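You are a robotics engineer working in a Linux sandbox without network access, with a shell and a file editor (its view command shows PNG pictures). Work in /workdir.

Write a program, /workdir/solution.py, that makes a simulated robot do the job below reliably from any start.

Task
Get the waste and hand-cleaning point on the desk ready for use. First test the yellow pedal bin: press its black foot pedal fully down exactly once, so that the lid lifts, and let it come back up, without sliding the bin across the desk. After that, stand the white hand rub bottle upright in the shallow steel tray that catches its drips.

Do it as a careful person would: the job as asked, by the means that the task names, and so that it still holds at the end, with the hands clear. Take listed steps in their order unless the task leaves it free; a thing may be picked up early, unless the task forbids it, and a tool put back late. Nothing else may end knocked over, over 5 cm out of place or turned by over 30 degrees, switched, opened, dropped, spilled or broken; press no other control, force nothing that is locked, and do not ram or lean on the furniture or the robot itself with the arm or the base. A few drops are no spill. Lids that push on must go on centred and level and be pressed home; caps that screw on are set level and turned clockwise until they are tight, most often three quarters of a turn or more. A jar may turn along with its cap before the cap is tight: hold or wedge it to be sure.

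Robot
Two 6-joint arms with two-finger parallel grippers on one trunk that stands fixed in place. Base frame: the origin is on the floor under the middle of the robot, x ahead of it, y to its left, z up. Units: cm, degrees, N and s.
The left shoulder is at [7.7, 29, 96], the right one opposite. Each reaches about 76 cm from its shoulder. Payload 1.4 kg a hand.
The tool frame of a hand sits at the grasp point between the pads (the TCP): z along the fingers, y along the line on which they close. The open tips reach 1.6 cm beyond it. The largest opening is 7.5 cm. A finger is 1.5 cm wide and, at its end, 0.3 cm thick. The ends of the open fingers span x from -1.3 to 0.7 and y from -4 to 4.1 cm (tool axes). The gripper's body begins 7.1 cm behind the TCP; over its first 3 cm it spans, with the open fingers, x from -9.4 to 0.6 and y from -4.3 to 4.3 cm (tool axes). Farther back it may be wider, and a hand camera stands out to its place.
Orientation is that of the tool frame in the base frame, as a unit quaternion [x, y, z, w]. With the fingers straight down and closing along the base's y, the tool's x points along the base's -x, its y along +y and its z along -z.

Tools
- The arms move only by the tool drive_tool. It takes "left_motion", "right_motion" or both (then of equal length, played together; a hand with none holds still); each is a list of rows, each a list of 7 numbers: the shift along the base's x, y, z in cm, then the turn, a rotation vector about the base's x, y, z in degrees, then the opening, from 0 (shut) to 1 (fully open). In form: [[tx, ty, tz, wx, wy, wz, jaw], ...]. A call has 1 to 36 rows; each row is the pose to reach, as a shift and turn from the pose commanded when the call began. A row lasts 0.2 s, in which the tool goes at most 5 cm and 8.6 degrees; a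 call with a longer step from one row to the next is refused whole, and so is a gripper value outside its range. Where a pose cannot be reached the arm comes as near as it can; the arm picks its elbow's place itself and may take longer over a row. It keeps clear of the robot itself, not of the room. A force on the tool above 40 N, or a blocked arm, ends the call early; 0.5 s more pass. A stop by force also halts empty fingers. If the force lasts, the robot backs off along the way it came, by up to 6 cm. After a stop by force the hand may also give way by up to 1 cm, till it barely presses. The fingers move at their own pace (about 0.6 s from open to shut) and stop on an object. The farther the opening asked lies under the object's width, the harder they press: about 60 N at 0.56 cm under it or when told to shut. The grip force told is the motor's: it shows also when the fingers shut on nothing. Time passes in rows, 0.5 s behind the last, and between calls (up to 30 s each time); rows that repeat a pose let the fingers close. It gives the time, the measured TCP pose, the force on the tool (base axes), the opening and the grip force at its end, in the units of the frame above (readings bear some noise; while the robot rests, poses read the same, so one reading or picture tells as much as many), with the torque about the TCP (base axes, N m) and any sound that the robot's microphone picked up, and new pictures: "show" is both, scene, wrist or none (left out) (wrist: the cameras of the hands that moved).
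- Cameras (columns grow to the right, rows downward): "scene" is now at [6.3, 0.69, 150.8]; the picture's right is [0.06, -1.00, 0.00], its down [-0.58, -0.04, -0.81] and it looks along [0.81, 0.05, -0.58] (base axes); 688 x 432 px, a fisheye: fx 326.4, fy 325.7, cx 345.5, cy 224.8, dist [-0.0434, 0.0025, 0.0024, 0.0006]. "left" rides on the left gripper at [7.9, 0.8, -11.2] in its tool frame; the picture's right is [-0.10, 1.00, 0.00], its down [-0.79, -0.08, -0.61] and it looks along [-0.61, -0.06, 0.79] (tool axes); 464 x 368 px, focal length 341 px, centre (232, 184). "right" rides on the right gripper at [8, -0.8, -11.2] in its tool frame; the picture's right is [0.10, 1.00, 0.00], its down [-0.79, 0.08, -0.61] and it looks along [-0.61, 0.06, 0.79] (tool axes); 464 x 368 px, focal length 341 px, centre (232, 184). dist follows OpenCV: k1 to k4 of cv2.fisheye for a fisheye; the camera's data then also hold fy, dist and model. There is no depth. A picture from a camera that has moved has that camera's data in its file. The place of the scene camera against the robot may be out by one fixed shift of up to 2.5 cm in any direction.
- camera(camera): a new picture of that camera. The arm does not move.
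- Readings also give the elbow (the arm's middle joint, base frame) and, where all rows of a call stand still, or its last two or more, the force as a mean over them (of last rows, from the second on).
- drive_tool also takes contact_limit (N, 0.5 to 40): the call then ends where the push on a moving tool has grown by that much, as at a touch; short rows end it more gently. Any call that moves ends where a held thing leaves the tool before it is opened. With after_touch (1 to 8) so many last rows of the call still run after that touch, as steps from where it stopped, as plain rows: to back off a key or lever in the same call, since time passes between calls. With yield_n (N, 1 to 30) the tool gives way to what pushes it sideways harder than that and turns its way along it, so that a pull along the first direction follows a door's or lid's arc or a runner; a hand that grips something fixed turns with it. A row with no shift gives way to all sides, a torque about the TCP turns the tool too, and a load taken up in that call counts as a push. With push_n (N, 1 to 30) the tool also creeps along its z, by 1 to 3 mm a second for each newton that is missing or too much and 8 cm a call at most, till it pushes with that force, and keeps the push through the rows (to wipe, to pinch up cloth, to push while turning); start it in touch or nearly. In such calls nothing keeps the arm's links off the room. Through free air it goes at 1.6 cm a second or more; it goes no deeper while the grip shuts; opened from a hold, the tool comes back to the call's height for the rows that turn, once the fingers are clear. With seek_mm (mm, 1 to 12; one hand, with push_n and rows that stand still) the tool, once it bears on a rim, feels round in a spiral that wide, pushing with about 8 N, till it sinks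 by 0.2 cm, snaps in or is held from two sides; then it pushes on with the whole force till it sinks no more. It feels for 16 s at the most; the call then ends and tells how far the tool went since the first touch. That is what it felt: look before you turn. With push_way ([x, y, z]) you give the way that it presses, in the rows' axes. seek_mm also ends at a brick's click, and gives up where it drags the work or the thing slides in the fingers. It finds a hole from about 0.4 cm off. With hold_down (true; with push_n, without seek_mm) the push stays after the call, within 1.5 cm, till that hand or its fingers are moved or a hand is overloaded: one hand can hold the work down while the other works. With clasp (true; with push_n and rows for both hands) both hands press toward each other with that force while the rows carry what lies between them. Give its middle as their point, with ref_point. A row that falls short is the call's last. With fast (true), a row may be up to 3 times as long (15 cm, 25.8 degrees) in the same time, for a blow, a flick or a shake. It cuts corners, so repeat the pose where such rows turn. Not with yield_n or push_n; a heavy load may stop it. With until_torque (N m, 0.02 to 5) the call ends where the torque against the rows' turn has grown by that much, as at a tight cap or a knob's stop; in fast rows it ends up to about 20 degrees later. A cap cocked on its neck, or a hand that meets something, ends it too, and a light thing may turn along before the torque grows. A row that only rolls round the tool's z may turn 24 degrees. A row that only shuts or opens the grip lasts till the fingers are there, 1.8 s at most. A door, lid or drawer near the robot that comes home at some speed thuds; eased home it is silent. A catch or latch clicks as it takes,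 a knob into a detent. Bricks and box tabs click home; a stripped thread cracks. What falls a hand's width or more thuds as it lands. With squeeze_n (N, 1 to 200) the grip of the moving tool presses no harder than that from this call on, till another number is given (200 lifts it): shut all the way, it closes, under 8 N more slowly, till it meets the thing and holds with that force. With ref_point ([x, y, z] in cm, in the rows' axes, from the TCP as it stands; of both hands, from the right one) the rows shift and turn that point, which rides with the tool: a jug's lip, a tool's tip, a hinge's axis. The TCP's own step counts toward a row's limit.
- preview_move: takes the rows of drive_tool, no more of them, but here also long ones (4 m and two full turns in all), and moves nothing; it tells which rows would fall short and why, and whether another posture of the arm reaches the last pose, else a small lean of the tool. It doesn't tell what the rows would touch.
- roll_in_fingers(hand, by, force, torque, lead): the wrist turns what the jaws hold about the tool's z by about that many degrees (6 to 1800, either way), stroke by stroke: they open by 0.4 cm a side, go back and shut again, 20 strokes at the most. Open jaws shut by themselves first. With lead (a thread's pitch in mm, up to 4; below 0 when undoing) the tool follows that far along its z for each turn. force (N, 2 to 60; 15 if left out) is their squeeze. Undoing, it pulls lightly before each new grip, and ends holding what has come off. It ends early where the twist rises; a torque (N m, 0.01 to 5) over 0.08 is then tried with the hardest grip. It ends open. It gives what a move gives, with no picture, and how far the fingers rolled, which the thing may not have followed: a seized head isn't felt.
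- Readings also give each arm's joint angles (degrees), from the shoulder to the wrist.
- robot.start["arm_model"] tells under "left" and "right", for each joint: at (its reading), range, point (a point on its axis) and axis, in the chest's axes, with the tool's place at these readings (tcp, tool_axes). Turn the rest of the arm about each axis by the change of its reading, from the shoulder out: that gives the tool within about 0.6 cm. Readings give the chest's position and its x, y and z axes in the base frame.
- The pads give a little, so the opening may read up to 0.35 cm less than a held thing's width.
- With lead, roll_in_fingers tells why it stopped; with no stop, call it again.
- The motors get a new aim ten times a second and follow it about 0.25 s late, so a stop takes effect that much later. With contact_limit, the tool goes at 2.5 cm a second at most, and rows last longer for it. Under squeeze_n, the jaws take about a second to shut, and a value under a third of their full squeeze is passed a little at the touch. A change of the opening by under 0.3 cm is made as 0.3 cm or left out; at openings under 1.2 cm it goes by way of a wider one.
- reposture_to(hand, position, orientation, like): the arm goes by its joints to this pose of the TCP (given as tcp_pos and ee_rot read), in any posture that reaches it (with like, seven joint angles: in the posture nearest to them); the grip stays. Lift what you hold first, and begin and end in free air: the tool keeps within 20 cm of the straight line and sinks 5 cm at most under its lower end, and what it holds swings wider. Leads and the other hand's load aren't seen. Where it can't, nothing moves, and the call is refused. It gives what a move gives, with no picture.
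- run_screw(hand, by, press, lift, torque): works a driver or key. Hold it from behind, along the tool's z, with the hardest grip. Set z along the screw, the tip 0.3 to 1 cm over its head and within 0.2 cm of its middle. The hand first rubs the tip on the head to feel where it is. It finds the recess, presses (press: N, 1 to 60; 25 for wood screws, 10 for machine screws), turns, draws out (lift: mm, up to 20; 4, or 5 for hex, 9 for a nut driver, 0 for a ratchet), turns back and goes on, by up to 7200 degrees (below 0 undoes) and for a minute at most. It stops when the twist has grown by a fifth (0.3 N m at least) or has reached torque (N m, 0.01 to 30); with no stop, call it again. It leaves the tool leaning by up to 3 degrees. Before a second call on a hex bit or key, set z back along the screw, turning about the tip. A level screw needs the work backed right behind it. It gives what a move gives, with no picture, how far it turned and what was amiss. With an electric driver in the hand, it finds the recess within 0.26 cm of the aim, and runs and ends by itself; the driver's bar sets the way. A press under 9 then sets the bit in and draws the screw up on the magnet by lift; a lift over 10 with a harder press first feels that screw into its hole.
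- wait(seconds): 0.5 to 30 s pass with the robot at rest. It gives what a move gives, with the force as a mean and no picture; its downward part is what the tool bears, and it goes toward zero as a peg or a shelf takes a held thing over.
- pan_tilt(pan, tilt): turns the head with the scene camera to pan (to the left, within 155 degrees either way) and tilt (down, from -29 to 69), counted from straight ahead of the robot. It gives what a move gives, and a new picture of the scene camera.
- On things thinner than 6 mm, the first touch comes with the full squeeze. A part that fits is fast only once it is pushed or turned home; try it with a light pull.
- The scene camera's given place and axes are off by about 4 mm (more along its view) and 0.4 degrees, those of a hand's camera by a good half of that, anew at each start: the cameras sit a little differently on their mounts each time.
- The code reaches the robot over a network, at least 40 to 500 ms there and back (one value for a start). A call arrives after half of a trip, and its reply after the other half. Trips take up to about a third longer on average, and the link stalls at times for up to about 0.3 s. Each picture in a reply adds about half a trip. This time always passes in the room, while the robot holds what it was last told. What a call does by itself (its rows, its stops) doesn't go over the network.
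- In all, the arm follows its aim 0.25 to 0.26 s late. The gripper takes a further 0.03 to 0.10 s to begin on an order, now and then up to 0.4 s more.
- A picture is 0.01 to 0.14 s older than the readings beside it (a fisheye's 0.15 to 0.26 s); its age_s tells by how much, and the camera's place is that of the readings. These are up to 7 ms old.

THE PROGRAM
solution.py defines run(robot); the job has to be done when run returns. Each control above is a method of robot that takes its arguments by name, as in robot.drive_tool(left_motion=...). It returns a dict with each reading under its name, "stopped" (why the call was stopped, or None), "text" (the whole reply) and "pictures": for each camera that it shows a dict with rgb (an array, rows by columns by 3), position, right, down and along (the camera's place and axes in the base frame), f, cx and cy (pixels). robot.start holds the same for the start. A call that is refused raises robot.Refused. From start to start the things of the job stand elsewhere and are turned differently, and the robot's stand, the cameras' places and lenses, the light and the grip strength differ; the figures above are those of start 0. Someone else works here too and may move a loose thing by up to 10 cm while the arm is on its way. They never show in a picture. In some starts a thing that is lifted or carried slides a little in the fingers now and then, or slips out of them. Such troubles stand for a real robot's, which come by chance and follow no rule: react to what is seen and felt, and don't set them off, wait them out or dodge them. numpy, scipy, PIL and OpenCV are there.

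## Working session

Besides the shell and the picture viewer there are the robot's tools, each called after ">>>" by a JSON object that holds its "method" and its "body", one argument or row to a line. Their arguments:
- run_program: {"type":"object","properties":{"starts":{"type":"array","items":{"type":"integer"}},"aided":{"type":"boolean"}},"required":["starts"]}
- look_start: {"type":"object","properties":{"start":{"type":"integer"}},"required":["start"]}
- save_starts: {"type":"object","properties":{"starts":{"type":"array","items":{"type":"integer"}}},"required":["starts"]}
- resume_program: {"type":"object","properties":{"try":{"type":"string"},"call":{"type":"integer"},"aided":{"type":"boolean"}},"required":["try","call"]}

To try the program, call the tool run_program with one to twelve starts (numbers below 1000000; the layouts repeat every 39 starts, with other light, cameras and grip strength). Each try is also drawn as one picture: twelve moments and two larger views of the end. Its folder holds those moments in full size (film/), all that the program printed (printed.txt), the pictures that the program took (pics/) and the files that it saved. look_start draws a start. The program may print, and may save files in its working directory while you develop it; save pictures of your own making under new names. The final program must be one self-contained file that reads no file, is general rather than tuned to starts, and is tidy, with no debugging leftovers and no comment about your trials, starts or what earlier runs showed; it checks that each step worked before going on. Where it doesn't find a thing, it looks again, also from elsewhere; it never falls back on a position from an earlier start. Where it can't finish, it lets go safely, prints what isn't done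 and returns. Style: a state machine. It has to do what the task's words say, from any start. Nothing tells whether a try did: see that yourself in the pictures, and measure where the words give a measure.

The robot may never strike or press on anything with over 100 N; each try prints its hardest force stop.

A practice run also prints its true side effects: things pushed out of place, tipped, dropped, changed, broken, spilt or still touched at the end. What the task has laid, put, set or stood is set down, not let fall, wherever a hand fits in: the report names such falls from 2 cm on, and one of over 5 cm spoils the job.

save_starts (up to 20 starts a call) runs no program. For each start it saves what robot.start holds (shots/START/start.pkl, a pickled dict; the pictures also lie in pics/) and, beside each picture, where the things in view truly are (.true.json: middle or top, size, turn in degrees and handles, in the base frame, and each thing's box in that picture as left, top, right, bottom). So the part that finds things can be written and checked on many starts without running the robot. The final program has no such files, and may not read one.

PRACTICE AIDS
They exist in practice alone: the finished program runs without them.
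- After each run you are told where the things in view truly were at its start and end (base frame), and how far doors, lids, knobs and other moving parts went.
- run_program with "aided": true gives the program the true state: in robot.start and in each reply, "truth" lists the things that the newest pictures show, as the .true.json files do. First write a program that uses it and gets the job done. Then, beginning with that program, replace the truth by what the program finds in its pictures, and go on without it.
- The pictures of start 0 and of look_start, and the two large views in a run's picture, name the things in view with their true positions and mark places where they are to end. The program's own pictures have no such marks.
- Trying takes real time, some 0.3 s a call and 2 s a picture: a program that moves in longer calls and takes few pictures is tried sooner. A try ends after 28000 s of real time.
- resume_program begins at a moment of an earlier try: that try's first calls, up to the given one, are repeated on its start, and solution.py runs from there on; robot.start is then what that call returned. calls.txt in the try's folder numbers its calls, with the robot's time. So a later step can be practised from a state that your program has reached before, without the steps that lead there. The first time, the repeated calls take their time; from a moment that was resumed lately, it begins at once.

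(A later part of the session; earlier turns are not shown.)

```bash
cd /workdir && cat dev/src/30_things.py
```

```text
# ---------------------------------------------------------------- the things on the desk

DESK = 75.0

# Each thing's frame lies in the middle of its foot. The bin's pedal points along -x.
BIN_RADIUS, BIN_HEIGHT = 12.1, 37.4
BIN_FOOT = lathe((12.3, 0.0), (12.3, 2.45))
BIN_WALL = lathe((BIN_RADIUS, 2.45), (BIN_RADIUS, 33.5))
BIN_LID = lathe((12.55, 34.9), (12.55, 35.7), (10.8, BIN_HEIGHT))
LID_HINGE = np.array([12.5, 0.0, 34.9])
PEDAL = slab(4.87, 9.25, 1.1, (0.45, 3.2), (0.0, 3.65), (0.0, 3.9), (0.45, 4.35)) - [15.04, 0.0, 0.0]
PEDAL_SPOT = np.array([-15.0, 0.0, 4.4])

BOTTLE_RADIUS, BOTTLE_HEIGHT, CAP_RADIUS = 3.4, 19.0, 1.77
BOTTLE = [lathe((2.5, 0.0), (3.13, 0.27), (BOTTLE_RADIUS, 0.9), (BOTTLE_RADIUS, 13.06), (3.32, 13.52),
                (3.08, 14.03), (1.48, 16.54)),
          lathe((1.48, 16.45), (1.48, 16.97)),
          lathe((CAP_RADIUS, 16.97), (CAP_RADIUS, 18.87), (1.64, BOTTLE_HEIGHT))]
CAP_TOP = lathe((1.72, BOTTLE_HEIGHT))
BOTTLE_ROOM = lathe(*[(BOTTLE_RADIUS + 1.2, height) for height in range(0, 15, 2)], (2.8, BOTTLE_HEIGHT + 1))
GRIP_HEIGHT, BOTTLE_WEIGHT = 17.7, 5.0

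TRAY_HEIGHT, TRAY_FLOOR = 1.8, 0.3
TRAY_RIM = slab(19.8, 11.8, 1.6, (0.0, 1.45))
TRAY_BED = slab(18.55, 10.55, 1.0, (0.0, 0.65))


def bin_merit(view, place, pixels):
    """Rates poses of the bin by whether these pixels are yellow on its wall and dark on pedal and foot."""
    pixels = pixels[view.shows(pixels)]
    rays = view.rays(pixels)
    yellow, dark = np.clip(4 * (sample(view.yellow, pixels) - 0.45), -1, 1), 2 * sample(view.dark, pixels) - 1
    pedal_box = np.array([PEDAL.min(axis=0), PEDAL.max(axis=0)])[:, None]

    def rate(values):
        rotation, origin = place(values)
        eye, ways = (view.eye - origin) @ rotation, rays @ rotation
        square, dot = ways[:, 0] ** 2 + ways[:, 1] ** 2, ways[:, :2] @ eye[:2]
        root = dot ** 2 - square * (eye[:2] @ eye[:2] - BIN_RADIUS ** 2)
        height = np.where((root > 0) & (dot < 0), eye[2] - ways[:, 2] * (dot + np.sqrt(np.abs(root))) / square, -1)
        crossings = (pedal_box - eye) / ways
        black = (crossings.min(axis=0).max(axis=1) < crossings.max(axis=0).min(axis=1)) | (np.abs(height - 1.3) < 1.3)
        return (dark[black].sum() + yellow[~black & (height > 0) & (height < 34)].sum()) / 500
    return lambda draws: np.array([rate(values) for values in draws])


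def bin_parts(view, faint):
    return [Part([PEDAL], view.tone, 1, 0.025),
            Part([BIN_WALL, BIN_LID], view.yellow, -1, faint, behind=(0,)),
            Part([BIN_FOOT], view.tone, 1, 0.04, behind=(0, 1))]


def yellow_patch(view):
    """Pixels of the largest yellow patch, or None."""
    mask = cv2.morphologyEx(view.is_yellow.astype(np.uint8), cv2.MORPH_CLOSE, np.ones((9, 9), np.uint8))
    count, labels, stats, _ = cv2.connectedComponentsWithStats(mask)
    areas = stats[1:, cv2.CC_STAT_AREA]
    if count < 2 or areas.max() < 1000:
        return None
    return np.argwhere(labels == 1 + areas.argmax())[:, ::-1]


def find_bin(view):
    """The bin's pose as the head camera shows it, or None."""
    patch = yellow_patch(view)
    if patch is None:
        return None
    middle = view.on_level(patch.mean(axis=0), DESK + BIN_HEIGHT / 2 + 3)

    def place(values):
        return Pose(turned("Z", values[3]), values[:3])
    fit = Fit(view, bin_parts(view, 0.04), place, [*middle[:2], DESK, bearing(middle - view.eye)], [4, 4, 2, 35])
    (left, top), (right, bottom) = patch.min(axis=0) - 15, patch.max(axis=0) + 30
    pixels = np.concatenate([grid(left, right, top, bottom, 4), grid(left, right, bottom - 70, bottom, 2)])
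    fit.search(bin_merit(view, place, pixels), rounds=9).refine((5, 3, 2))
    note('bin', shares=fit.shares, fit=fit)
    return fit.pose if fit.shares[0] > 0.4 and fit.shares[1] > 0.5 else None


def lid_angle(view, bin_pose):
    """How far the lid stands open, or None where it is not to be seen."""
    def place(values):
        return Pose(bin_pose.rotation @ turned("Y", values[0]), bin_pose.of(LID_HINGE))
    fit = Fit(view, [Part([BIN_LID - LID_HINGE], view.yellow, -1, 0.04)], place, [0], [90])
    angles, scores = np.arange(-4.0, 96.0), []
    for angle in angles:
        fit.values = [angle]
        _, pixels, normals = fit.trace(0)
        step = sample(view.yellow, pixels - 1.5 * normals) - sample(view.yellow, pixels + 1.5 * normals)
        scores.append(np.mean(step * view.shows(pixels)))
    note('lid', score=max(scores))
    return angles[np.argmax(scores)] if max(scores) > 0.1 else None


def desk_spots(around, radius):
    """Places on the desk, 10 cm apart, that cover a circle."""
    steps = grid(-7, 8, -7, 8, 1) * 10.0
    return [np.array([*(around[:2] + step), DESK]) for step in steps if np.linalg.norm(step) < radius + 3]


def lay(view, parts, pose):
    """The fit of a thing that may lie a little shifted and turned on its level."""
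    def place(values):
        return Pose(turned("Z", values[2]) @ pose.rotation, pose.origin + [values[0], values[1], 0])
    return Fit(view, parts, place, np.zeros(3), [1.0, 1.0, 6.0])


def scan(view, parts, poses, last, faint, depth):
    """The best place for a pale thing within some 6 cm of one of these poses, or None where it does not show.

    The pose in which it was last seen is favoured, and half hidden places elsewhere count for less.
    """
    coarse, fine, hits = grain(view.tone, faint, 1.2), grain(view.tone, faint, 0.7), []
    solid = parts[0].solids[0]
    for pose in poses:
        middle = pose.of(solid.mean(axis=0))
        pixel, scale = view.project(middle), view.focal[0] / np.linalg.norm(middle - view.eye)
        if np.all((pixel > 0) & (pixel < view.size)):
            shift, score = lay(view, parts, pose).slide(coarse, 2 * int(3 * scale), 2, depth)
            pose = pose._replace(origin=pose.origin + view.on_level(pixel + shift, middle[2]) - middle)
            hits.append((score, min(view.share_shown(pose.of(solid)) / 0.7, 1.0), pose))
    hits = sorted(hits, key=lambda hit: -hit[0] * hit[1])[:12] + ([(0.0, 1.3, last)] if last else [])
    fits = [(weight, lay(view, parts, pose).refine((3, 2, 2))) for _, weight, pose in hits]
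    rated = [(weight * fit.slide(fine, 0, 1, depth)[1] * np.sqrt(fit.shares.mean()), fit.pose) for weight, fit in fits]
    note('scan', fits=rated)
    score, pose = max(rated, key=lambda pair: pair[0], default=(0.0, None))
    return pose if score > 0.33 else None


def find_bottle(view, layout, spots):
    """The pose of the bottle near one of these spots, or None."""
    parts = [Part(BOTTLE, view.tone, 0, 0.01), Part([CAP_TOP], view.tone, -1, 0.015)]
    return scan(view, parts, [Pose(np.eye(3), spot) for spot in spots], layout.bottle, 0.012, 3)


def find_tray(view, layout, spots):
    """The pose of the tray near one of these spots, or None."""
    if layout.bottle:
        view.cover(map(layout.bottle.of, BOTTLE), 3)
    parts = [Part([TRAY_RIM], view.tone, 1, 0.03), Part([TRAY_BED], view.tone, -1, 0.03)]
    poses = [Pose(*both) for both in product(turned("Z", np.arange(0, 180, 10)), spots)]
    return scan(view, parts, poses, layout.tray, 0.04, 6)


def displaced(pose, values, pivot):
    """A pose shifted by the first three values, twisted about the pivot by the next three and spun by the last."""
    rotation = twisted(values[3:6])
    return Pose(rotation @ pose.rotation @ turned("Z", values[6]), pivot + rotation @ (pose.origin + values[:3] - pivot))


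def sight_pedal(view, tcp, bin_pose, expected, play):
    """The values by which the hand camera shows the bin displaced about the TCP, or None."""
    def place(values):
        return displaced(bin_pose, values, tcp)
    parts, spread = bin_parts(view, 0.01), play * np.array([1, 1, 1, 2.5, 2.5, 2.5, 3.5])
    pixels = grid(3, view.size[0], 3, view.size[1], 7)
    rough = Fit(view, parts, place, expected, spread).search(bin_merit(view, place, pixels)).values
    # Shadow and gloss make the pedal's dark patch too large or too small, so its distance is tried out.
    ray = np.append(unit(place(rough).of(PEDAL_SPOT) - view.eye), np.zeros(4))
    starts = [expected] + [rough + farther * play * ray for farther in (-1, 0, 0.7, 1.4, 2.1)]
    fit = max((Fit(view, parts, place, expected, spread).refine((10, 6, 3, 2), start) for start in starts),
              key=lambda fit: fit.shares @ [2, 1, 1])
    note('pedal', shares=fit.shares, values=fit.values, fit=fit)
    return fit.values if fit.shares[0] > 0.35 and fit.shares @ [2, 1, 1] > 1.4 else None


def sight_bottle(view, expected, play):
    """The bottle's pose as the hand camera shows it within play of the expected one, or None."""
    cap = expected.of(GRIP_HEIGHT * UP)
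    ray = unit(cap - view.eye)

    def place(values):
        rotation = expected.rotation @ twisted([values[3], values[4], 0.0])
        return Pose(rotation, cap + values[:3] - GRIP_HEIGHT * rotation[:, 2])
    fit = Fit(view, [Part(BOTTLE, view.tone, 0, 0.006)], place, np.zeros(5), play * np.array([1, 1, 1, 1.3, 1.3]))
    field, hits = grain(view.tone, 0.01, 2.0), []
    for farther, lean in product(np.arange(-play, play + 0.1, play / 3), play * np.arange(-2, 3)):
        fit.values = np.append(farther * ray, lean * unit((ray @ expected.rotation)[:2]))
        scale = view.focal[0] / ((cap + farther * ray - view.eye) @ view.axes[2])
        shift, score = fit.slide(field, 3 * int(0.4 * play * scale), 3, 5)
        hits.append((score, fit.values + np.append(shift @ view.axes[:2] / scale, [0, 0])))
    score, fit.values = max(hits, key=lambda hit: hit[0])
    fit.refine((8, 5, 3, 2))
    note('cap', score=score, shares=fit.shares, values=fit.values, fit=fit)
    return fit.pose if score > 0.35 and fit.shares[0] > 0.5 else None
```

```bash
cd /workdir && cat dev/src/40_arm.py dev/src/50_plan.py
```

```text
# ---------------------------------------------------------------- driving an arm

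FRICTION_LAG = np.array([0.2, 0.5, 0.4, 0.45, 0.3, 0.3])  # degrees by which a moving joint trails
MOST_ROWS, ROW_TURN = 36, 7.5


class Setback(Exception):
    """A step did not work."""


def between(postures, step):
    """A path through postures on which no joint turns by more than step at a time."""
    path = [postures[0][None]]
    for here, there in zip(postures, postures[1:]):
        path.append(np.linspace(here, there, int(np.abs(there - here).max() / step) + 2)[1:])
    return np.concatenate(path)


class Arm(Chain):
    """Drives one arm. Its joints are soft, so each command leads the aim by what they will give."""

    def __init__(self, robot, side):
        super().__init__(robot.start, side)
        self.robot, self.jaw, self.heard = robot, 1.0, ""
        self.read(robot.start)
        self.start_over()

    def read(self, reply):
        self.now = self.posture(reply)
        self.position = np.array(reply[self.side + "_tcp_pos"])
        self.rotation = Rotation.from_quat(reply[self.side + "_ee_rot"]).as_matrix()
        self.opening = reply[self.side + "_gripper_width"]
        self.heard += str(reply.get("heard", ""))

    @property
    def pose(self):
        return Pose(self.rotation, self.position)

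    def start_over(self):
        """Take the measured posture as the commanded one, as the robot does after a stop."""
        self.aim = self.command = self.now
        self.push, self.lead, self.trim = np.zeros(3), np.zeros(6), np.zeros(6)

    def give(self, posture, push):
        return np.degrees(self.torques(posture, push, FINGERTIP) / STIFFNESS)

    def move(self, postures=(), pace=4.0, push=None, rest=1, **options):
        """Go through the postures at pace cm a row, while the tool's push changes evenly to push."""
        aims = between([self.aim, self.aim, *postures], 1.0)
        pushes = np.linspace(self.push, self.push if push is None else push, len(aims))
        leads = [self.lead]
        for step in np.diff(aims, axis=0):
            leads.append(np.clip(leads[-1] + 5 * step, -FRICTION_LAG, FRICTION_LAG))
        commands = aims + self.give(aims, pushes) + leads + self.trim
        self.aim, self.push, self.lead = aims[-1], pushes[-1], leads[-1]
        self.send(between([self.command, *commands[1:]], 0.5), pace, rest, options)

    def send(self, commands, pace, rest, options):
        positions, rotations = self.tool(commands)
        turns = Rotation.from_matrix(rotations[1:] @ np.swapaxes(rotations[:-1], 1, 2)).magnitude()
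        steps = np.maximum(np.linalg.norm(np.diff(positions, axis=0), axis=1) / pace, np.degrees(turns) / ROW_TURN)
        clock = np.append(0.0, np.cumsum(steps + 1e-6))
        ticks = np.append(np.linspace(0, clock[-1], int(clock[-1]) + 2)[1:], [clock[-1]] * rest)
        commands = np.stack([np.interp(ticks, clock, joint) for joint in commands.T], axis=1)
        for batch in np.array_split(commands, -(-len(commands) // MOST_ROWS)):
            (origin, axes), (positions, rotations) = self.tool(self.command), self.tool(batch)
            rows = np.column_stack([positions - origin, Rotation.from_matrix(rotations @ axes.T).as_rotvec(degrees=True),
                                    np.full(len(batch), self.jaw)])
            reply = self.robot.drive_tool(**{self.side + "_motion": rows.tolist()}, **options)
            self.command = batch[-1]
            self.read(reply)
            trouble = reply["stopped"] or next((key for key in reply if "out of reach" in key), None)
            if trouble:
                self.start_over()
                raise Setback(f"the {self.side} arm stopped: {trouble}")

    def go(self, position, rotation=None, **options):
        """Move the tool along a straight line."""
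        start, axes = self.tool(self.aim)
        twist = Rotation.from_matrix((axes if rotation is None else rotation) @ axes.T).as_rotvec(degrees=True)
        shares = np.linspace(0, 1, 12)[1:, None]
        postures = self.solve(start + shares * (position - start), twisted(shares * twist) @ axes)
        if np.isnan(postures).any():
            raise Setback(f"the {self.side} arm does not reach far enough")
        self.move(postures, **options)

    def shift(self, by, **options):
        self.go(self.tool(self.aim)[0] + by, **options)

    def correct(self):
        """Trim the next commands by what the arm is off its aim."""
        miss = self.aim - self.now
        miss *= np.abs(miss) > 0.1
        self.trim = self.trim + 0.8 * miss
        self.lead = np.clip(self.lead + 2 * miss, -FRICTION_LAG, FRICTION_LAG)

    def settle(self, within=0.2):
        for _ in range(3):
            if np.linalg.norm(self.tool(self.aim)[0] - self.position) > within:
                self.correct()
                self.move(pace=1.0)

    def relax(self):
        """Command the posture that the arm has, so that it does not spring off when it lets go."""
        self.send(np.array([self.command, self.now]), 0.5, 1, {})
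        self.aim = self.command
        self.push, self.lead, self.trim = np.zeros(3), np.zeros(6), np.zeros(6)

    def grip(self, jaw, **options):
        if jaw != self.jaw:
            self.jaw = jaw
            self.move(rest=6, **options)

    def look(self):
        """A picture of the hand's camera, with the gripper masked out."""
        view = View(self.robot.camera(camera=self.side)["pictures"][self.side])
        fingers = [(piece + [0, self.opening / 2, 0]) * [1, side, 1] for piece in FINGER_PIECES for side in (1, -1)]
        view.cover(map(self.pose.of, [BODY_PIECE, *fingers]), 9)
        return view


# ---------------------------------------------------------------- choosing hands and ways

STAND_OFF = 8.0      # how far before its goal the hand takes its first close look
PEDAL_STROKE = 2.8
GRIP_POINT = np.array([-0.3, 0.0, -0.5])  # where the bottle's axis crosses the pads, in the tool frame
CARRY_HEIGHT = 3.9   # of the bottle's foot over the desk


class Layout:
    """Where the things were last seen."""

    def __init__(self):
        self.bin = self.bottle = self.tray = None

    def bin_posts(self):
        """Upright cylinders (middle of the top, radius) that fill out the bin."""
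        pedal = [[*self.bin.of(PEDAL_SPOT + [0, side, 0]), 2.8] for side in (-2.4, 0, 2.4)]
        return np.array([[*self.bin.of(BIN_HEIGHT * UP), BIN_RADIUS + 0.2], *pedal])

    def fixtures(self):
        posts = [[0, 0, DESK, 999], *self.bin_posts()]
        if self.tray:
            posts += [[*self.tray.of(np.array([along, 0, TRAY_HEIGHT])), 7.5] for along in (-5, 0, 5)]
        return np.array(posts)

    def bottle_posts(self):
        if not self.bottle:
            return np.zeros((0, 4))
        return np.array([[*self.bottle.of(14.5 * UP), BOTTLE_RADIUS], [*self.bottle.of(BOTTLE_HEIGHT * UP), 2.0]])

    def posts(self):
        return np.concatenate([self.fixtures(), self.bottle_posts()])


def gap(centres, radii, posts):
    """The least distance between these balls and these upright cylinders."""
    side = np.linalg.norm(centres[..., None, :2] - posts[:, :2], axis=-1) - posts[:, 3]
    top = centres[..., None, 2] - posts[:, 2]
    distance = np.hypot(np.maximum(side, 0), np.maximum(top, 0)) + np.minimum(np.maximum(side, top), 0)
    return (distance - radii[:, None]).min(axis=(-1, -2), initial=99)


def options(*ranges):
    return np.array(list(product(*ranges)), float).T


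def reaches(arm, position, rotations):
    """The postures for a position, and merits for the reach that is left beyond it."""
    outward = heading(bearing(position.reshape(-1, 3)[0] - arm.base))
    beyond = [arm.solve(position + farther * outward, rotations, 0.0) for farther in (-1, -0.5, 0, 0.5, 1, 2, 3)]
    return arm.solve(position, rotations, 2.0), 2.0 * np.isfinite(beyond)[..., 0].sum(axis=0)


def best(merits):
    merits = np.where(np.isnan(merits), -np.inf, merits)
    return merits.max(), merits.argmax()


def staleness(rotations, tried):
    """A cost for orientations like those that have been tried in vain."""
    return sum(2.0 * (np.sum(rotations * rotation, axis=(-1, -2)) > 1 + 2 * np.cos(np.radians(18))) for rotation in tried)


def plan_press(arm, layout, tried):
    """The merit and the tool's orientation of this arm's best way to press the pedal."""
    spot = layout.bin.of(PEDAL_SPOT)
    swerve, pitch, roll = options(range(-70, 71, 10), range(16, 69, 4), range(-90, 91, 15))
    rotations = tool_axes(bearing(spot - arm.base) + swerve, pitch, roll)
    touch = spot - rotations @ FINGERTIP
    down, spare = reaches(arm, touch - PEDAL_STROKE * UP, rotations)
    centres, radii = arm.balls(np.stack([arm.solve(touch - STAND_OFF * rotations[..., 2], rotations),
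                                         arm.solve(touch, rotations), down]), 0.0)
    hand = np.linalg.norm(centres[1] - spot, axis=-1) > 6.5
    room = gap(np.where(hand[..., None], centres, 999), radii, layout.fixtures()).min(axis=0)
    to_bottle = gap(centres, radii, layout.bottle_posts()).min(axis=0)
    camera = touch + rotations @ CAMERA_BALLS[0, :3]
    sight = gap(np.linspace(camera, spot, 6, axis=1)[:, :4], np.zeros(4), layout.bottle_posts())
    strain = np.linalg.norm(arm.give(down, -20 * UP)[:, 3:], axis=1)
    merits = (3 * np.minimum(room, 2.0) + 2 * np.minimum(to_bottle, 3.5) + 0.5 * np.minimum(sight, 6.0)
              + 0.5 * np.minimum(camera[:, 2] - spot[2], 4.0) + spare
              - 0.15 * strain - 0.02 * np.abs(swerve) - 0.03 * np.abs(roll) - staleness(rotations, tried))
    merit, k = best(np.where(np.minimum(room, to_bottle) > 0.3, merits, np.nan))
    note('press plan ' + arm.side, merit=merit, way=(swerve[k], pitch[k], roll[k]), room=room[k], bottle=to_bottle[k], elbow=down[k, 2], sight=sight[k], cam=camera[k, 2] - spot[2])
    return merit, rotations[k]


def plan_hold(arm, cap, pitches, posts, eye):
    """For each pitch, the merit and the tool's orientation of the best way to hold the cap there."""
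    swerve, pitch = np.meshgrid(np.arange(-60.0, 61.0, 10.0), pitches)
    rotations = tool_axes(bearing(cap - arm.base) + swerve, pitch)
    position = cap - rotations @ GRIP_POINT
    hold, spare = reaches(arm, position, rotations)
    centres, radii = arm.balls(np.stack([arm.solve(position - STAND_OFF * rotations[..., 2], rotations), hold]), 7.5)
    room = gap(centres, radii, posts).min(axis=0)
    sight = unit(cap - GRIP_HEIGHT * UP - eye)
    to_sight = (np.linalg.norm(np.cross(centres[1] - eye, sight), axis=-1) - radii).min(axis=-1)
    merits = (3 * np.minimum(room, 3.0) + 0.3 * np.minimum(to_sight, 6.0) + spare
              - 0.03 * np.abs(swerve) - 0.03 * np.abs(pitch - 32) - 0.1 * np.maximum(pitch - 36, 0))
    merits = np.where(room > 0.3, merits, -np.inf)
    return merits.max(axis=1), rotations[np.arange(len(pitches)), merits.argmax(axis=1)]


def plan_grasp(arm, layout, tried, eye):
    """The merit and the tool's orientation of this arm's best grasp for bringing the bottle to the tray."""
    pitches = np.arange(-8.0, 57.0, 4.0)
    (taking, rotations), (setting, _) = (plan_hold(arm, pose.of(GRIP_HEIGHT * UP), pitches, layout.fixtures(), eye)
                                         for pose in (layout.bottle, layout.tray))
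    merit, k = best(taking + setting - staleness(rotations, tried))
    note('grasp plan ' + arm.side, merit=merit, pitch=pitches[k], yaw=bearing(rotations[k][:, 2]))
    return merit, rotations[k]


def detour(start, goal, layout):
    """The places, if any, that the bottle's foot has to pass to keep off the bin and its pedal."""
    ways = [[]] + [[(3 * start + goal) / 4 - out * layout.bin.rotation[:, 0]] for out in (3, 6, 9, 12)]

    def merit(way):
        path = between([start, *way, goal], 1.0)[2:]
        return min(gap(path, np.full(len(path), BOTTLE_RADIUS), layout.bin_posts()), 1.0)
    return max(ways, key=merit)


def route(arm, goal, posts):
    """Postures that lead from the parked arm to the goal with the most room to spare."""
    position, rotation = arm.tool(goal)
    up, back = options((0, 6, 12, 20), (0, 6, 12, 20))
    vias = arm.solve(position + up[:, None] * UP - back[:, None] * heading(goal[0]), rotation)
    ways = [[arm.parked(via[0]), via, goal] for via in [goal, *vias] if not np.isnan(via).any()]

    def merit(way):
        path = between(way, 3.0)
        room = gap(*arm.balls(path, arm.opening), posts)
        return -np.sum(np.maximum(7 - room, 0) ** 3) - len(path)
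    return max(ways, key=merit)
```

```bash
cd /workdir && cat dev/src/60_job.py && cat dev/h_log.py && cat dev/ed.py
```

```text
# ---------------------------------------------------------------- the job

HEAD_TURNS = ((15, 45), (35, 55), (-10, 38), (55, 45))  # pan from the bin's bearing, and tilt
PARKING = {"left": 70.0, "right": -50.0}                # swing from the bin's bearing
SIDESTEPS = (0.0, 1.5, -1.5)                            # places across the tray, tried in turn
MOST_PUSH, MOST_SETBACKS, MOST_TRIPS = 38.0, 12, 6
LID_SHUT, LID_LIFTED, LID_WIDE = 5.0, 40.0, 60.0
NO_PUSH = np.zeros(3)


class State(Enum):
    CLEAR_VIEW = auto()
    SURVEY = auto()
    AIM_AT_PEDAL = auto()
    PRESS_PEDAL = auto()
    RELEASE_PEDAL = auto()
    REACH_FOR_BOTTLE = auto()
    LIFT_BOTTLE = auto()
    CARRY_BOTTLE = auto()
    SET_BOTTLE_DOWN = auto()
    PUT_BOTTLE_BACK = auto()
    LET_GO = auto()
    WITHDRAW = auto()
    END = auto()


# The state that follows a setback; WITHDRAW where none is named.
FALLBACK = {State.CLEAR_VIEW: State.CLEAR_VIEW,
            State.PRESS_PEDAL: State.RELEASE_PEDAL,
            State.LIFT_BOTTLE: State.PUT_BOTTLE_BACK,
            State.CARRY_BOTTLE: State.PUT_BOTTLE_BACK,
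            State.SET_BOTTLE_DOWN: State.PUT_BOTTLE_BACK,
            State.PUT_BOTTLE_BACK: State.LET_GO}


def need(found, lack):
    if found is None:
        raise Setback(lack)
    return found


def standing(foot):
    return Pose(np.eye(3), np.array([*foot[:2], DESK]))


def in_tray(tray, foot):
    """Whether a bottle that stands here is inside the rim. It cannot stand on the rim, hence the slack."""
    return np.all(np.abs(tray.inverse().of(foot))[:2] < TRAY_BED.max(axis=0)[:2] - BOTTLE_RADIUS + 1.0)


def holds_cap(arm):
    return arm.jaw == 0 and abs(arm.opening - 2 * CAP_RADIUS) < 0.7


class Hold:
    """The bottle in the fingers. It is steered against the pose in which it stood, so steady errors cancel."""

    def __init__(self, arm, foot, seen):
        self.arm, self.tool, self.source = arm, arm.pose, foot
        self.foot, self.turn, self.slide, self.trips = foot, 0.0, 0.0, 0
        self.in_hand = arm.pose.inverse() @ self.sight(seen, 1.0)

    def sight(self, expected, play):
        if not holds_cap(self.arm):
            raise Setback("the cap is not between the fingers")
        return sight_bottle(self.arm.look(), expected, play) or expected

    def check(self):
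        """Make sure that the bottle is still held, and see how far it has slid down in the fingers."""
        gripped = self.arm.pose @ self.in_hand
        seen = self.sight(gripped @ Pose(np.eye(3), -self.slide * UP), 2.0)
        self.slide = GRIP_HEIGHT - (gripped.inverse() @ seen).of(GRIP_HEIGHT * UP)[2]
        note('slide', slide=self.slide)

    def bring(self, foot, turn=None, **options):
        """Hold the bottle upright with its foot here, turned so far from how it stood."""
        turn = self.turn if turn is None else turn
        rotation = turned("Z", turn) @ self.tool.rotation
        grip = self.tool.of(GRIP_POINT) + foot - self.source + self.slide * UP
        self.arm.go(grip - rotation @ GRIP_POINT, rotation, **options)
        self.foot, self.turn = foot, turn

    def lift(self):
        self.bring(self.foot + 0.5 * UP, push=BOTTLE_WEIGHT * UP, pace=0.7)
        self.bring(standing(self.foot).of(CARRY_HEIGHT * UP), pace=1.0)
        self.arm.settle(0.4)

    def carry(self, place, turn, layout):
        """Take the bottle over a place in one sweep, with no halt over the tray's rim."""
        goal = standing(place).of(CARRY_HEIGHT * UP)
        for via in detour(self.foot, goal, layout):
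            self.bring(via, pace=2.0)
        self.bring(goal, turn, pace=4.5)
        self.arm.settle(0.3)
        self.trips += 1

    def lower(self, level):
        """Set the foot down on this level and let it take the weight. Gives by how much it rests too high."""
        arm = self.arm
        for above in (2.0, 1.0):
            self.bring(np.array([*self.foot[:2], level + above]), pace=0.6)
            arm.correct()
        self.bring(self.foot - UP, pace=0.6)
        height = arm.tool(arm.aim)[0][2]
        self.bring(self.foot - 0.3 * UP, push=NO_PUSH, pace=0.6)
        note('touchdown', high=arm.position[2] - height, off=arm.position - arm.tool(arm.aim)[0])
        return arm.position[2] - height

    def resume(self):
        """Go on from where the arm has stopped."""
        self.foot = self.source + self.arm.pose.of(GRIP_POINT) - self.tool.of(GRIP_POINT) - self.slide * UP
        self.turn = bearing(self.arm.rotation[:, 2]) - bearing(self.tool.rotation[:, 2])


class Job:
    """The state machine. Each state is the method of its name and returns the next state."""

    def __init__(self, robot):
        self.robot, self.layout = robot, Layout()
        self.arms = [Arm(robot, side) for side in PARKING]
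        self.arm = self.hold = None  # the arm that is out at work, and its hold on the bottle
        self.tried = []              # orientations in which a hand has been sent out in vain
        self.ahead, self.head, self.eye = 0.0, None, None
        self.camera_shift = np.zeros(3)
        self.widest_lid, self.rim_touches = 0.0, 0
        self.pedal_pressed = self.lid_shut = self.bottle_placed = False

    def run(self):
        state, setbacks = State.CLEAR_VIEW, 0
        while state is not State.END:
            note('state', state=state.name)
            try:
                state = getattr(self, state.name.lower())()
            except (Setback, self.robot.Refused) as setback:
                print(f"{state.name}: {setback}")
                state, setbacks = FALLBACK.get(state, State.WITHDRAW), setbacks + 1
            # An arm that is still out gets a few more chances to let go and withdraw.
            if setbacks > MOST_SETBACKS + (4 if self.arm else 0):
                state = State.END
        if self.widest_lid < LID_WIDE:
            print("Not done: the pedal was not seen to go fully down.")
        elif not self.lid_shut:
            print("Not done: the lid was not seen to come back down.")
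        if not self.bottle_placed:
            print("Not done: the bottle was not seen standing in the tray.")

    # ---- looking

    def look(self, turn=HEAD_TURNS[0]):
        """A picture of the head camera, with the arms masked out."""
        head = {"pan": float(np.clip(self.ahead + turn[0], -150, 150)), "tilt": turn[1]}
        reply = self.robot.camera(camera="scene") if head == self.head else self.robot.pan_tilt(**head)
        view = View(reply["pictures"]["scene"], self.camera_shift)
        self.head, self.eye = head, view.eye
        for arm in self.arms:
            centres, radii = arm.balls(arm.now, arm.opening)
            view.cover_balls(centres, radii + 1.5)
        return view

    def seek(self, find, *where):
        """What find makes of the first head position from which it sees its thing, or None."""
        found = (find(self.look(turn), *where) for turn in HEAD_TURNS)
        return next((thing for thing in found if thing is not None), None)

    def track(self, find, pose, points):
        """Where a thing is now, or None if it is gone. While it is partly hidden it may be taken to have stayed."""
        view = self.look()
        found = find(view, self.layout, desk_spots(pose.origin, 12))
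        return found or (pose if view.share_shown(pose.of(points)) < 0.95 else None)

    def send_out(self, plans, target, tool_point):
        """Bring the arm with the best plan out, until this point of its tool stands off the target."""
        (merit, rotation), arm = max(zip(plans, self.arms), key=lambda pair: pair[0][0])
        if merit == -np.inf:
            raise Setback("neither hand has a free way there")
        self.arm = arm
        self.tried.append(rotation)
        goal = arm.solve(target - rotation @ (tool_point + [0, 0, STAND_OFF]), rotation)
        arm.move(route(arm, goal, self.layout.posts()))
        return arm, rotation

    # ---- states

    def clear_view(self):
        view = View(self.robot.start["pictures"]["scene"])
        patch = yellow_patch(view)
        for pan in (0, 60, -60):
            if patch is None:
                view = self.look((pan, 35))
                patch = yellow_patch(view)
        if patch is not None:
            self.ahead = bearing(view.rays(patch.mean(axis=0)))
        for arm in self.arms:
            arm.move([arm.parked(arm.aim[0]), arm.parked(self.ahead + PARKING[arm.side])])
        return State.SURVEY

    def survey(self):
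        layout = self.layout
        found = need(self.seek(find_bin), "the bin is not to be seen")
        rise = (DESK - found.origin[2]) * UP
        self.camera_shift = self.camera_shift + rise
        layout.bin = found._replace(origin=found.origin + rise)
        spots = desk_spots(layout.bin.of(PEDAL_SPOT), 60)
        layout.bottle = self.seek(find_bottle, layout, spots)
        layout.tray = self.seek(find_tray, layout, spots)
        note('survey', bin=layout.bin, bottle=layout.bottle, tray=layout.tray)
        if not self.pedal_pressed:
            return State.AIM_AT_PEDAL
        self.lid_shut = need(self.seek(lid_angle, layout.bin), "the lid is not to be seen") < LID_SHUT
        if not self.lid_shut:
            raise Setback("the lid has not come down")
        need(layout.bottle, "the bottle is not to be seen")
        need(layout.tray, "the tray is not to be seen")
        self.bottle_placed = in_tray(layout.tray, layout.bottle.origin)
        return State.END if self.bottle_placed else State.REACH_FOR_BOTTLE

    def aim_at_pedal(self):
        layout = self.layout
        spot = layout.bin.of(PEDAL_SPOT)
        arm, rotation = self.send_out([plan_press(arm, layout, self.tried) for arm in self.arms], spot, FINGERTIP)
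        if layout.bottle:
            last, layout.bottle = layout.bottle, need(self.track(find_bottle, layout.bottle, np.concatenate(BOTTLE)), "the bottle is gone")
            if np.linalg.norm(layout.bottle.origin - last.origin) > 2.0:
                raise Setback("the bottle has been moved")
        seen = np.zeros(7)
        arm.grip(0.0)
        for before, play in ((UP - 3 * rotation[:, 2], 1.4), (1.2 * UP, 0.4), (1.2 * UP, 0.25)):
            view = arm.look()
            if layout.bottle:
                view.cover([displaced(layout.bottle, seen, arm.position).of(BOTTLE_ROOM)], 0)
            seen = need(sight_pedal(view, arm.position, layout.bin, seen, play), "the hand does not see the pedal")
            spot = layout.bin.of(turned("Z", seen[6]) @ PEDAL_SPOT) + seen[:3]
            arm.go(spot + before - rotation @ FINGERTIP, twisted(seen[3:6]) @ rotation, pace=1.5)
            arm.settle()
        return State.PRESS_PEDAL

    def bear_down(self, force, position, rotation):
        """Push straight down from the height that the fingertips have now. Gives how far they sank."""
        arm, height = self.arm, self.arm.position[2]
        arm.go(np.array([*position[:2], height]), rotation, push=-force * UP, pace=0.7)
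        return height - arm.position[2]

    def press_pedal(self):
        """Push ever harder, with the lid as the gauge, until it stands wide and rises no more."""
        arm = self.arm
        arm.heard = ""
        arm.shift(-1.7 * UP, pace=0.4)
        (position, rotation), force = arm.tool(arm.aim), 5.0
        while force <= MOST_PUSH:
            force += 3.0 * (self.bear_down(force, position, rotation) < 0.4)
            depth, before = position[2] - arm.position[2], self.widest_lid
            if depth > 1.5:
                self.widest_lid = max(before, self.seek(lid_angle, self.layout.bin) or 0.0)
            note('press', force=force, depth=depth, lid=self.widest_lid)
            if before > LID_WIDE and self.widest_lid < before + 2:
                self.tried = []
                return State.RELEASE_PEDAL
            if depth > PEDAL_STROKE + 1 and self.widest_lid < LID_SHUT:
                raise Setback("the fingertips have missed the pedal")
        raise Setback("the pedal does not go fully down")

    def release_pedal(self):
        arm = self.arm
        self.pedal_pressed = self.widest_lid > LID_LIFTED or "click" in arm.heard
        down = arm.tool(arm.aim)
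        for force in np.linspace(-arm.push[2], 0, 4)[1:]:
            self.bear_down(force, *down)
        arm.shift((PEDAL_STROKE + 1) * UP, pace=0.15)
        return State.WITHDRAW

    def reach_for_bottle(self):
        layout, seen = self.layout, self.layout.bottle
        cap = seen.of(GRIP_HEIGHT * UP)
        plans = [plan_grasp(arm, layout, self.tried, self.eye) for arm in self.arms]
        arm, rotation = self.send_out(plans, cap, GRIP_POINT)
        arm.grip(1.0)
        for before, play in ((4.5, 4.0), (0.0, 2.0), *[(0.0, 1.0)] * 3):
            seen = need(sight_bottle(arm.look(), seen, play), "the hand does not see the bottle")
            last, cap, axes = cap, seen.of(GRIP_HEIGHT * UP), seen.rotation @ rotation
            arm.go(cap - axes @ (GRIP_POINT + [0, 0, before]), axes, pace=1.5)
            arm.settle()
            if play == 1.0 and np.linalg.norm(cap - last) < 0.6:
                break
        arm.grip(0.0)
        self.hold, self.tried = Hold(arm, layout.bottle.origin, seen), []
        return State.LIFT_BOTTLE

    def lift_bottle(self):
        self.hold.lift()
        self.hold.check()
        return State.CARRY_BOTTLE

    def spot_in_tray(self):
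        return self.layout.tray.of(np.array([0.0, SIDESTEPS[self.rim_touches % len(SIDESTEPS)], 0.0]))

    def tray_has_stayed(self):
        layout = self.layout
        layout.bottle = Pose(np.eye(3), self.hold.foot)
        layout.tray = need(self.track(find_tray, layout.tray, TRAY_RIM), "the tray is gone")
        return np.all(np.abs((self.spot_in_tray() - self.hold.foot) @ layout.tray.rotation)[:2] < [2.5, 0.8])

    def carry_bottle(self):
        spot, fingers = self.spot_in_tray(), self.hold.tool.rotation[:, 2]
        (merit,), (axes,) = plan_hold(self.arm, spot + GRIP_HEIGHT * UP, [-np.degrees(np.arcsin(fingers[2]))],
                                      self.layout.fixtures(), self.eye)
        if merit == -np.inf or self.hold.trips >= MOST_TRIPS:
            raise Setback("the bottle does not get into the tray with this grasp")
        self.hold.carry(spot, bearing(axes[:, 2]) - bearing(fingers), self.layout)
        self.hold.check()
        return State.SET_BOTTLE_DOWN if self.tray_has_stayed() else State.CARRY_BOTTLE

    def set_bottle_down(self):
        too_high = self.hold.lower(DESK + TRAY_FLOOR)
        if not self.tray_has_stayed():
            return State.LIFT_BOTTLE
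        # The more often the foot seems to rest on the rim, the likelier it is that the height is read wrong.
        if too_high > 1.0 + 0.15 * self.rim_touches:
            self.rim_touches += 1
            return State.LIFT_BOTTLE
        return State.LET_GO

    def put_bottle_back(self):
        hold = self.hold
        hold.resume()
        if holds_cap(self.arm):
            hold.lift()
            hold.carry(hold.source, 0.0, self.layout)
            hold.lower(DESK)
        return State.LET_GO

    def let_go(self):
        arm, hold = self.arm, self.hold
        hold.resume()
        self.layout.bottle, self.hold = standing(hold.foot), None
        if holds_cap(arm):
            arm.relax()
            arm.grip(1.0)
        return State.WITHDRAW

    def withdraw(self):
        arm = self.arm
        if arm:
            if arm.opening > 1.0:
                arm.grip(1.0)
            arm.shift(-STAND_OFF * arm.rotation[:, 2], push=NO_PUSH, pace=2.0)
            arm.move([*route(arm, arm.aim, self.layout.posts())[::-1], arm.parked(self.ahead + PARKING[arm.side])])
            self.arm = None
        return State.SURVEY


def run(robot):
    Job(robot).run()
import pickle as _pickle
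np.set_printoptions(precision=2, suppress=True, linewidth=200)
LOG = []
class _Spy:
    def __init__(s, robot):
        s._r = robot; s.start = robot.start; s.Refused = robot.Refused
        LOG.append(('start', {}, dict(robot.start)))
    def __getattr__(s, name):
        f = getattr(s._r, name)
        def call(**k):
            r = f(**k); LOG.append((name, k, dict(r))); return r
        return call
def _plain(x): return [_plain(y) for y in x] if isinstance(x, (list, tuple)) else x
def note(tag, **k):
    f = k.pop('fit', None)
    if f is not None: k['trace'] = [(lambda u: u[f.view.shows(u)])(f.trace(i)[1]) for i in range(len(f.parts))]; k['hidden'] = np.packbits(f.view.hidden)
    LOG.append(('note', tag, {a: _plain(b) for a, b in k.items()}))
MOST_SETBACKS = 5
_run = run
def run(robot):
    try: _run(_Spy(robot))
    finally: _pickle.dump(LOG, open('log.pkl', 'wb'))
def edit(p,*pairs):
    p='/workdir/dev/src/'+p; s=open(p).read()
    for a,b in zip(pairs[::2],pairs[1::2]):
        if isinstance(a,tuple): i=s.index(a[0]); j=s.index(a[1],i) if a[1] else len(s); s=s[:i]+b+s[j:]
        else:
            assert a in s,a; s=s.replace(a,b)
    open(p,'w').write(s)
```

```bash
cd /workdir && cat dev/logs.py dev/st.py dev/show.py dev/tl.py dev/sl.py; ls runs | tail -40; ls runs/018_start1119
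```

```text
import pickle,glob,numpy as np
def log(run): return pickle.load(open(f'/workdir/runs/{run}/log.pkl','rb'))
def runs(pat): return sorted([p.split('/')[-2] for p in glob.glob(f'/workdir/runs/{pat}/log.pkl')],key=lambda s:(s[:3],int(s.split('start')[1])))
def things(*replies):
    out={}
    for r in replies:
        for t in r.get('truth',[]):
            n=t['name']
            k='pedal' if 'pedal' in n else 'bottle' if 'bottle' in n else 'lid' if 'bin lid' in n else 'tray' if 'instrument tray' in n else n
            if k=='tray': t=dict(t); t['centre']=list(t.get('centre',t.get('top'))[:2])+[75]
            out[k]=t
    return out
def surveys(pat):
    for run in runs(pat):
        L=log(run); T=things(*[r for n,_,r in L[:8] if n!='note'])
        for i,(n,k,r) in enumerate(L[:8]):
            if n=='pan_tilt': yield run,r,T
# st.py PAT: one line of statistics per run
from vis import *; from logs import *; import sys,t11
np.set_printoptions(precision=1)
for run in runs(sys.argv[1]):
    L=log(run); lay=t11.layout(int(run.split('start')[1])%39); o=[run[9:]]; st=None; caps=[];ped=[];hs=[];b=None;F=0;lid=0;td=[];thud=0
    for n,k,r in L:
        if n=='note':
            if k=='state': st=r['state']
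            if k=='touchdown': td.append(round(r['high'],1))
            if k=='cap': caps.append((r['score'],r['shares'][0]))
            if k=='pedal': ped.append((r['shares'][0],r['shares']@[2,1,1]))
            if k=='press': F=r['force']; lid=r['lid']; d=r['depth']
        else:
            T=things(r); thud+='thud' in str(r.get('heard')) and st=='RELEASE_PEDAL'
            if 'bottle' in T and n in('camera','pan_tilt'):
                b=T['bottle']
                if b['centre'][2]>85.6: hs.append(round(b['centre'][2]-84.5,1))
    print(*o,'ped %.2f %.1f'%tuple(np.min(ped,0)) if ped else '','F%.0f lid%.0f d%.1f'%(F,lid,d) if F else '','thud'*thud,'cap %.2f %.2f'%tuple(np.min(caps,0)) if caps else '','h',*sorted(set(hs)),'td',*td,'err',lay.tray.inverse().of(np.array(b['centre']))[:2] if b else '')
# show.py run tags [cols scale first count]: pictures with the fits noted after them
import sys,cv2; from logs import *; from mont import mont
np.set_printoptions(precision=2,suppress=True,linewidth=200)
def fits(run,tags):
    pic=None
    for n,k,r in log(run):
        if n!='note' and r.get('pictures'): pic=list(r['pictures'].items())[0]
        if n=='note' and k in tags:
            im=pic[1]['rgb'][...,::-1]; im=(255*(im/255.)**.75).astype(np.uint8).copy()
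            if 'hidden' in r:
                h=np.unpackbits(r['hidden'])[:im.shape[0]*im.shape[1]].reshape(im.shape[:2]); cv2.drawContours(im,cv2.findContours(h,cv2.RETR_LIST,cv2.CHAIN_APPROX_NONE)[0],-1,(255,0,255),1)
                for i,t in enumerate(r['trace']):
                    for u in t: cv2.circle(im,tuple(np.rint(u).astype(int).tolist()),1,[(0,0,255),(255,0,0),(0,200,0)][i%3],-1)
            yield (im[::-1,::-1].copy() if pic[0]!='scene' else im),{a:b for a,b in r.items() if a not in('trace','hidden','fits')}
if __name__=='__main__':
    ims=[]; a=sys.argv+[None]*4; first=int(a[5] or 0); cnt=int(a[6] or 99)
    for run in runs(a[1]):
        for im,r in list(fits(run,a[2].split(',')))[first:][:cnt]: ims.append(im); print(run,*[np.round(v,2) for v in r.values()])
    mont(ims,int(a[3] or 4),'../view/z.png',scale=float(a[4] or 1))
# tl.py run [from_state to_state]: timeline
import sys; from logs import *
from scipy.spatial.transform import Rotation as Rot
np.set_printoptions(precision=1,suppress=True,linewidth=200)
a=sys.argv+[None]*3
for run in runs(a[1]):
    on=a[2] is None; side='right'; print('==',run)
    for n,k,r in log(run):
        if n=='drive_tool': side=[x for x in k if 'motion' in x][0][:-7]
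        if n=='note' and k=='state':
            if a[2] and r['state'].startswith(a[2]): on=True
            elif a[3] and r['state'].startswith(a[3]): on=False
            if on: print(r['state'])
        if not on: continue
        if n=='drive_tool':
            R=Rot.from_quat(r[side+'_ee_rot']).as_matrix()
            print(' ',r['t'],np.array(r[side+'_tcp_pos']),'p%.1f'%-np.degrees(np.arcsin(R[2,2])),np.rint(r[side+'_ft_force']).astype(int),r[side+'_gripper_width'],r['stopped'] or '',*[v for x,v in r.items() if 'sound' in x or 'heard' in x])
        elif n in('camera','pan_tilt'):
            T=things(r); print('   ',list(r['pictures'])[0],*([T['pedal']['now']] if 'pedal' in T else []),*([T['bottle']['centre'],T['bottle']['tilt']] if 'bottle' in T else []))
        elif n=='note' and k=='scan': print('      scan %.2f'%max([f[0] for f in r['fits']],default=0))
        elif n=='note' and k not in('state','survey','lid'): print('     ',k,*[np.round(v,2) if not isinstance(v,str) else v for x,v in r.items() if x not in('trace','hidden') and v is not None])
from logs import *; import sys
np.set_printoptions(precision=1,suppress=True,linewidth=200)
for run in runs(sys.argv[1]):
    st=None; seq=[]; 
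    for n,k,r in log(run):
        if n=='note' and k=='state':
            st=r['state']
            if st=='LIFT_BOTTLE': seq=[]; t0,p0=last['t'],np.array(last[side+'_tcp_pos']); f0=last[side+'_finger_force']; w0=last[side+'_gripper_width']
            if st=='LET_GO' and seq: print(run[9:],'F',f0,'w',w0,*seq[:7]); seq=[]
        if n=='drive_tool':
            side=[x for x in k if 'motion' in x][0][:-7]; last=r
            if st in('LIFT_BOTTLE','CARRY_BOTTLE','SET_BOTTLE_DOWN'):
                seq.append('%s%d@%.1f'%(st[0],len(k[side+'_motion']),r['t']-t0)+(' SLIP '+r['stopped'][11:17]+str(np.array(r[side+'_tcp_pos'])-p0)+' w%.1f %s'%(r[side+'_gripper_width'],r.get('heard','')) if r['stopped'] else ''))
015_start93
015_start94
015_start95
015_start96
016_start100
016_start101
016_start102
016_start103
016_start104
016_start105
016_start106
016_start107
016_start92
016_start97
016_start98
016_start99
017_start108
017_start109
017_start110
017_start111
017_start112
017_start113
017_start114
017_start115
017_start116
017_start117
017_start118
017_start92
018_start1119
018_start1120
018_start1121
018_start1122
018_start1123
018_start1124
018_start1125
018_start1126
018_start1127
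018_start1128
018_start1129
018_start1130
calls.txt
film
film.png
log.pkl
pics
printed.txt
solution.py
```

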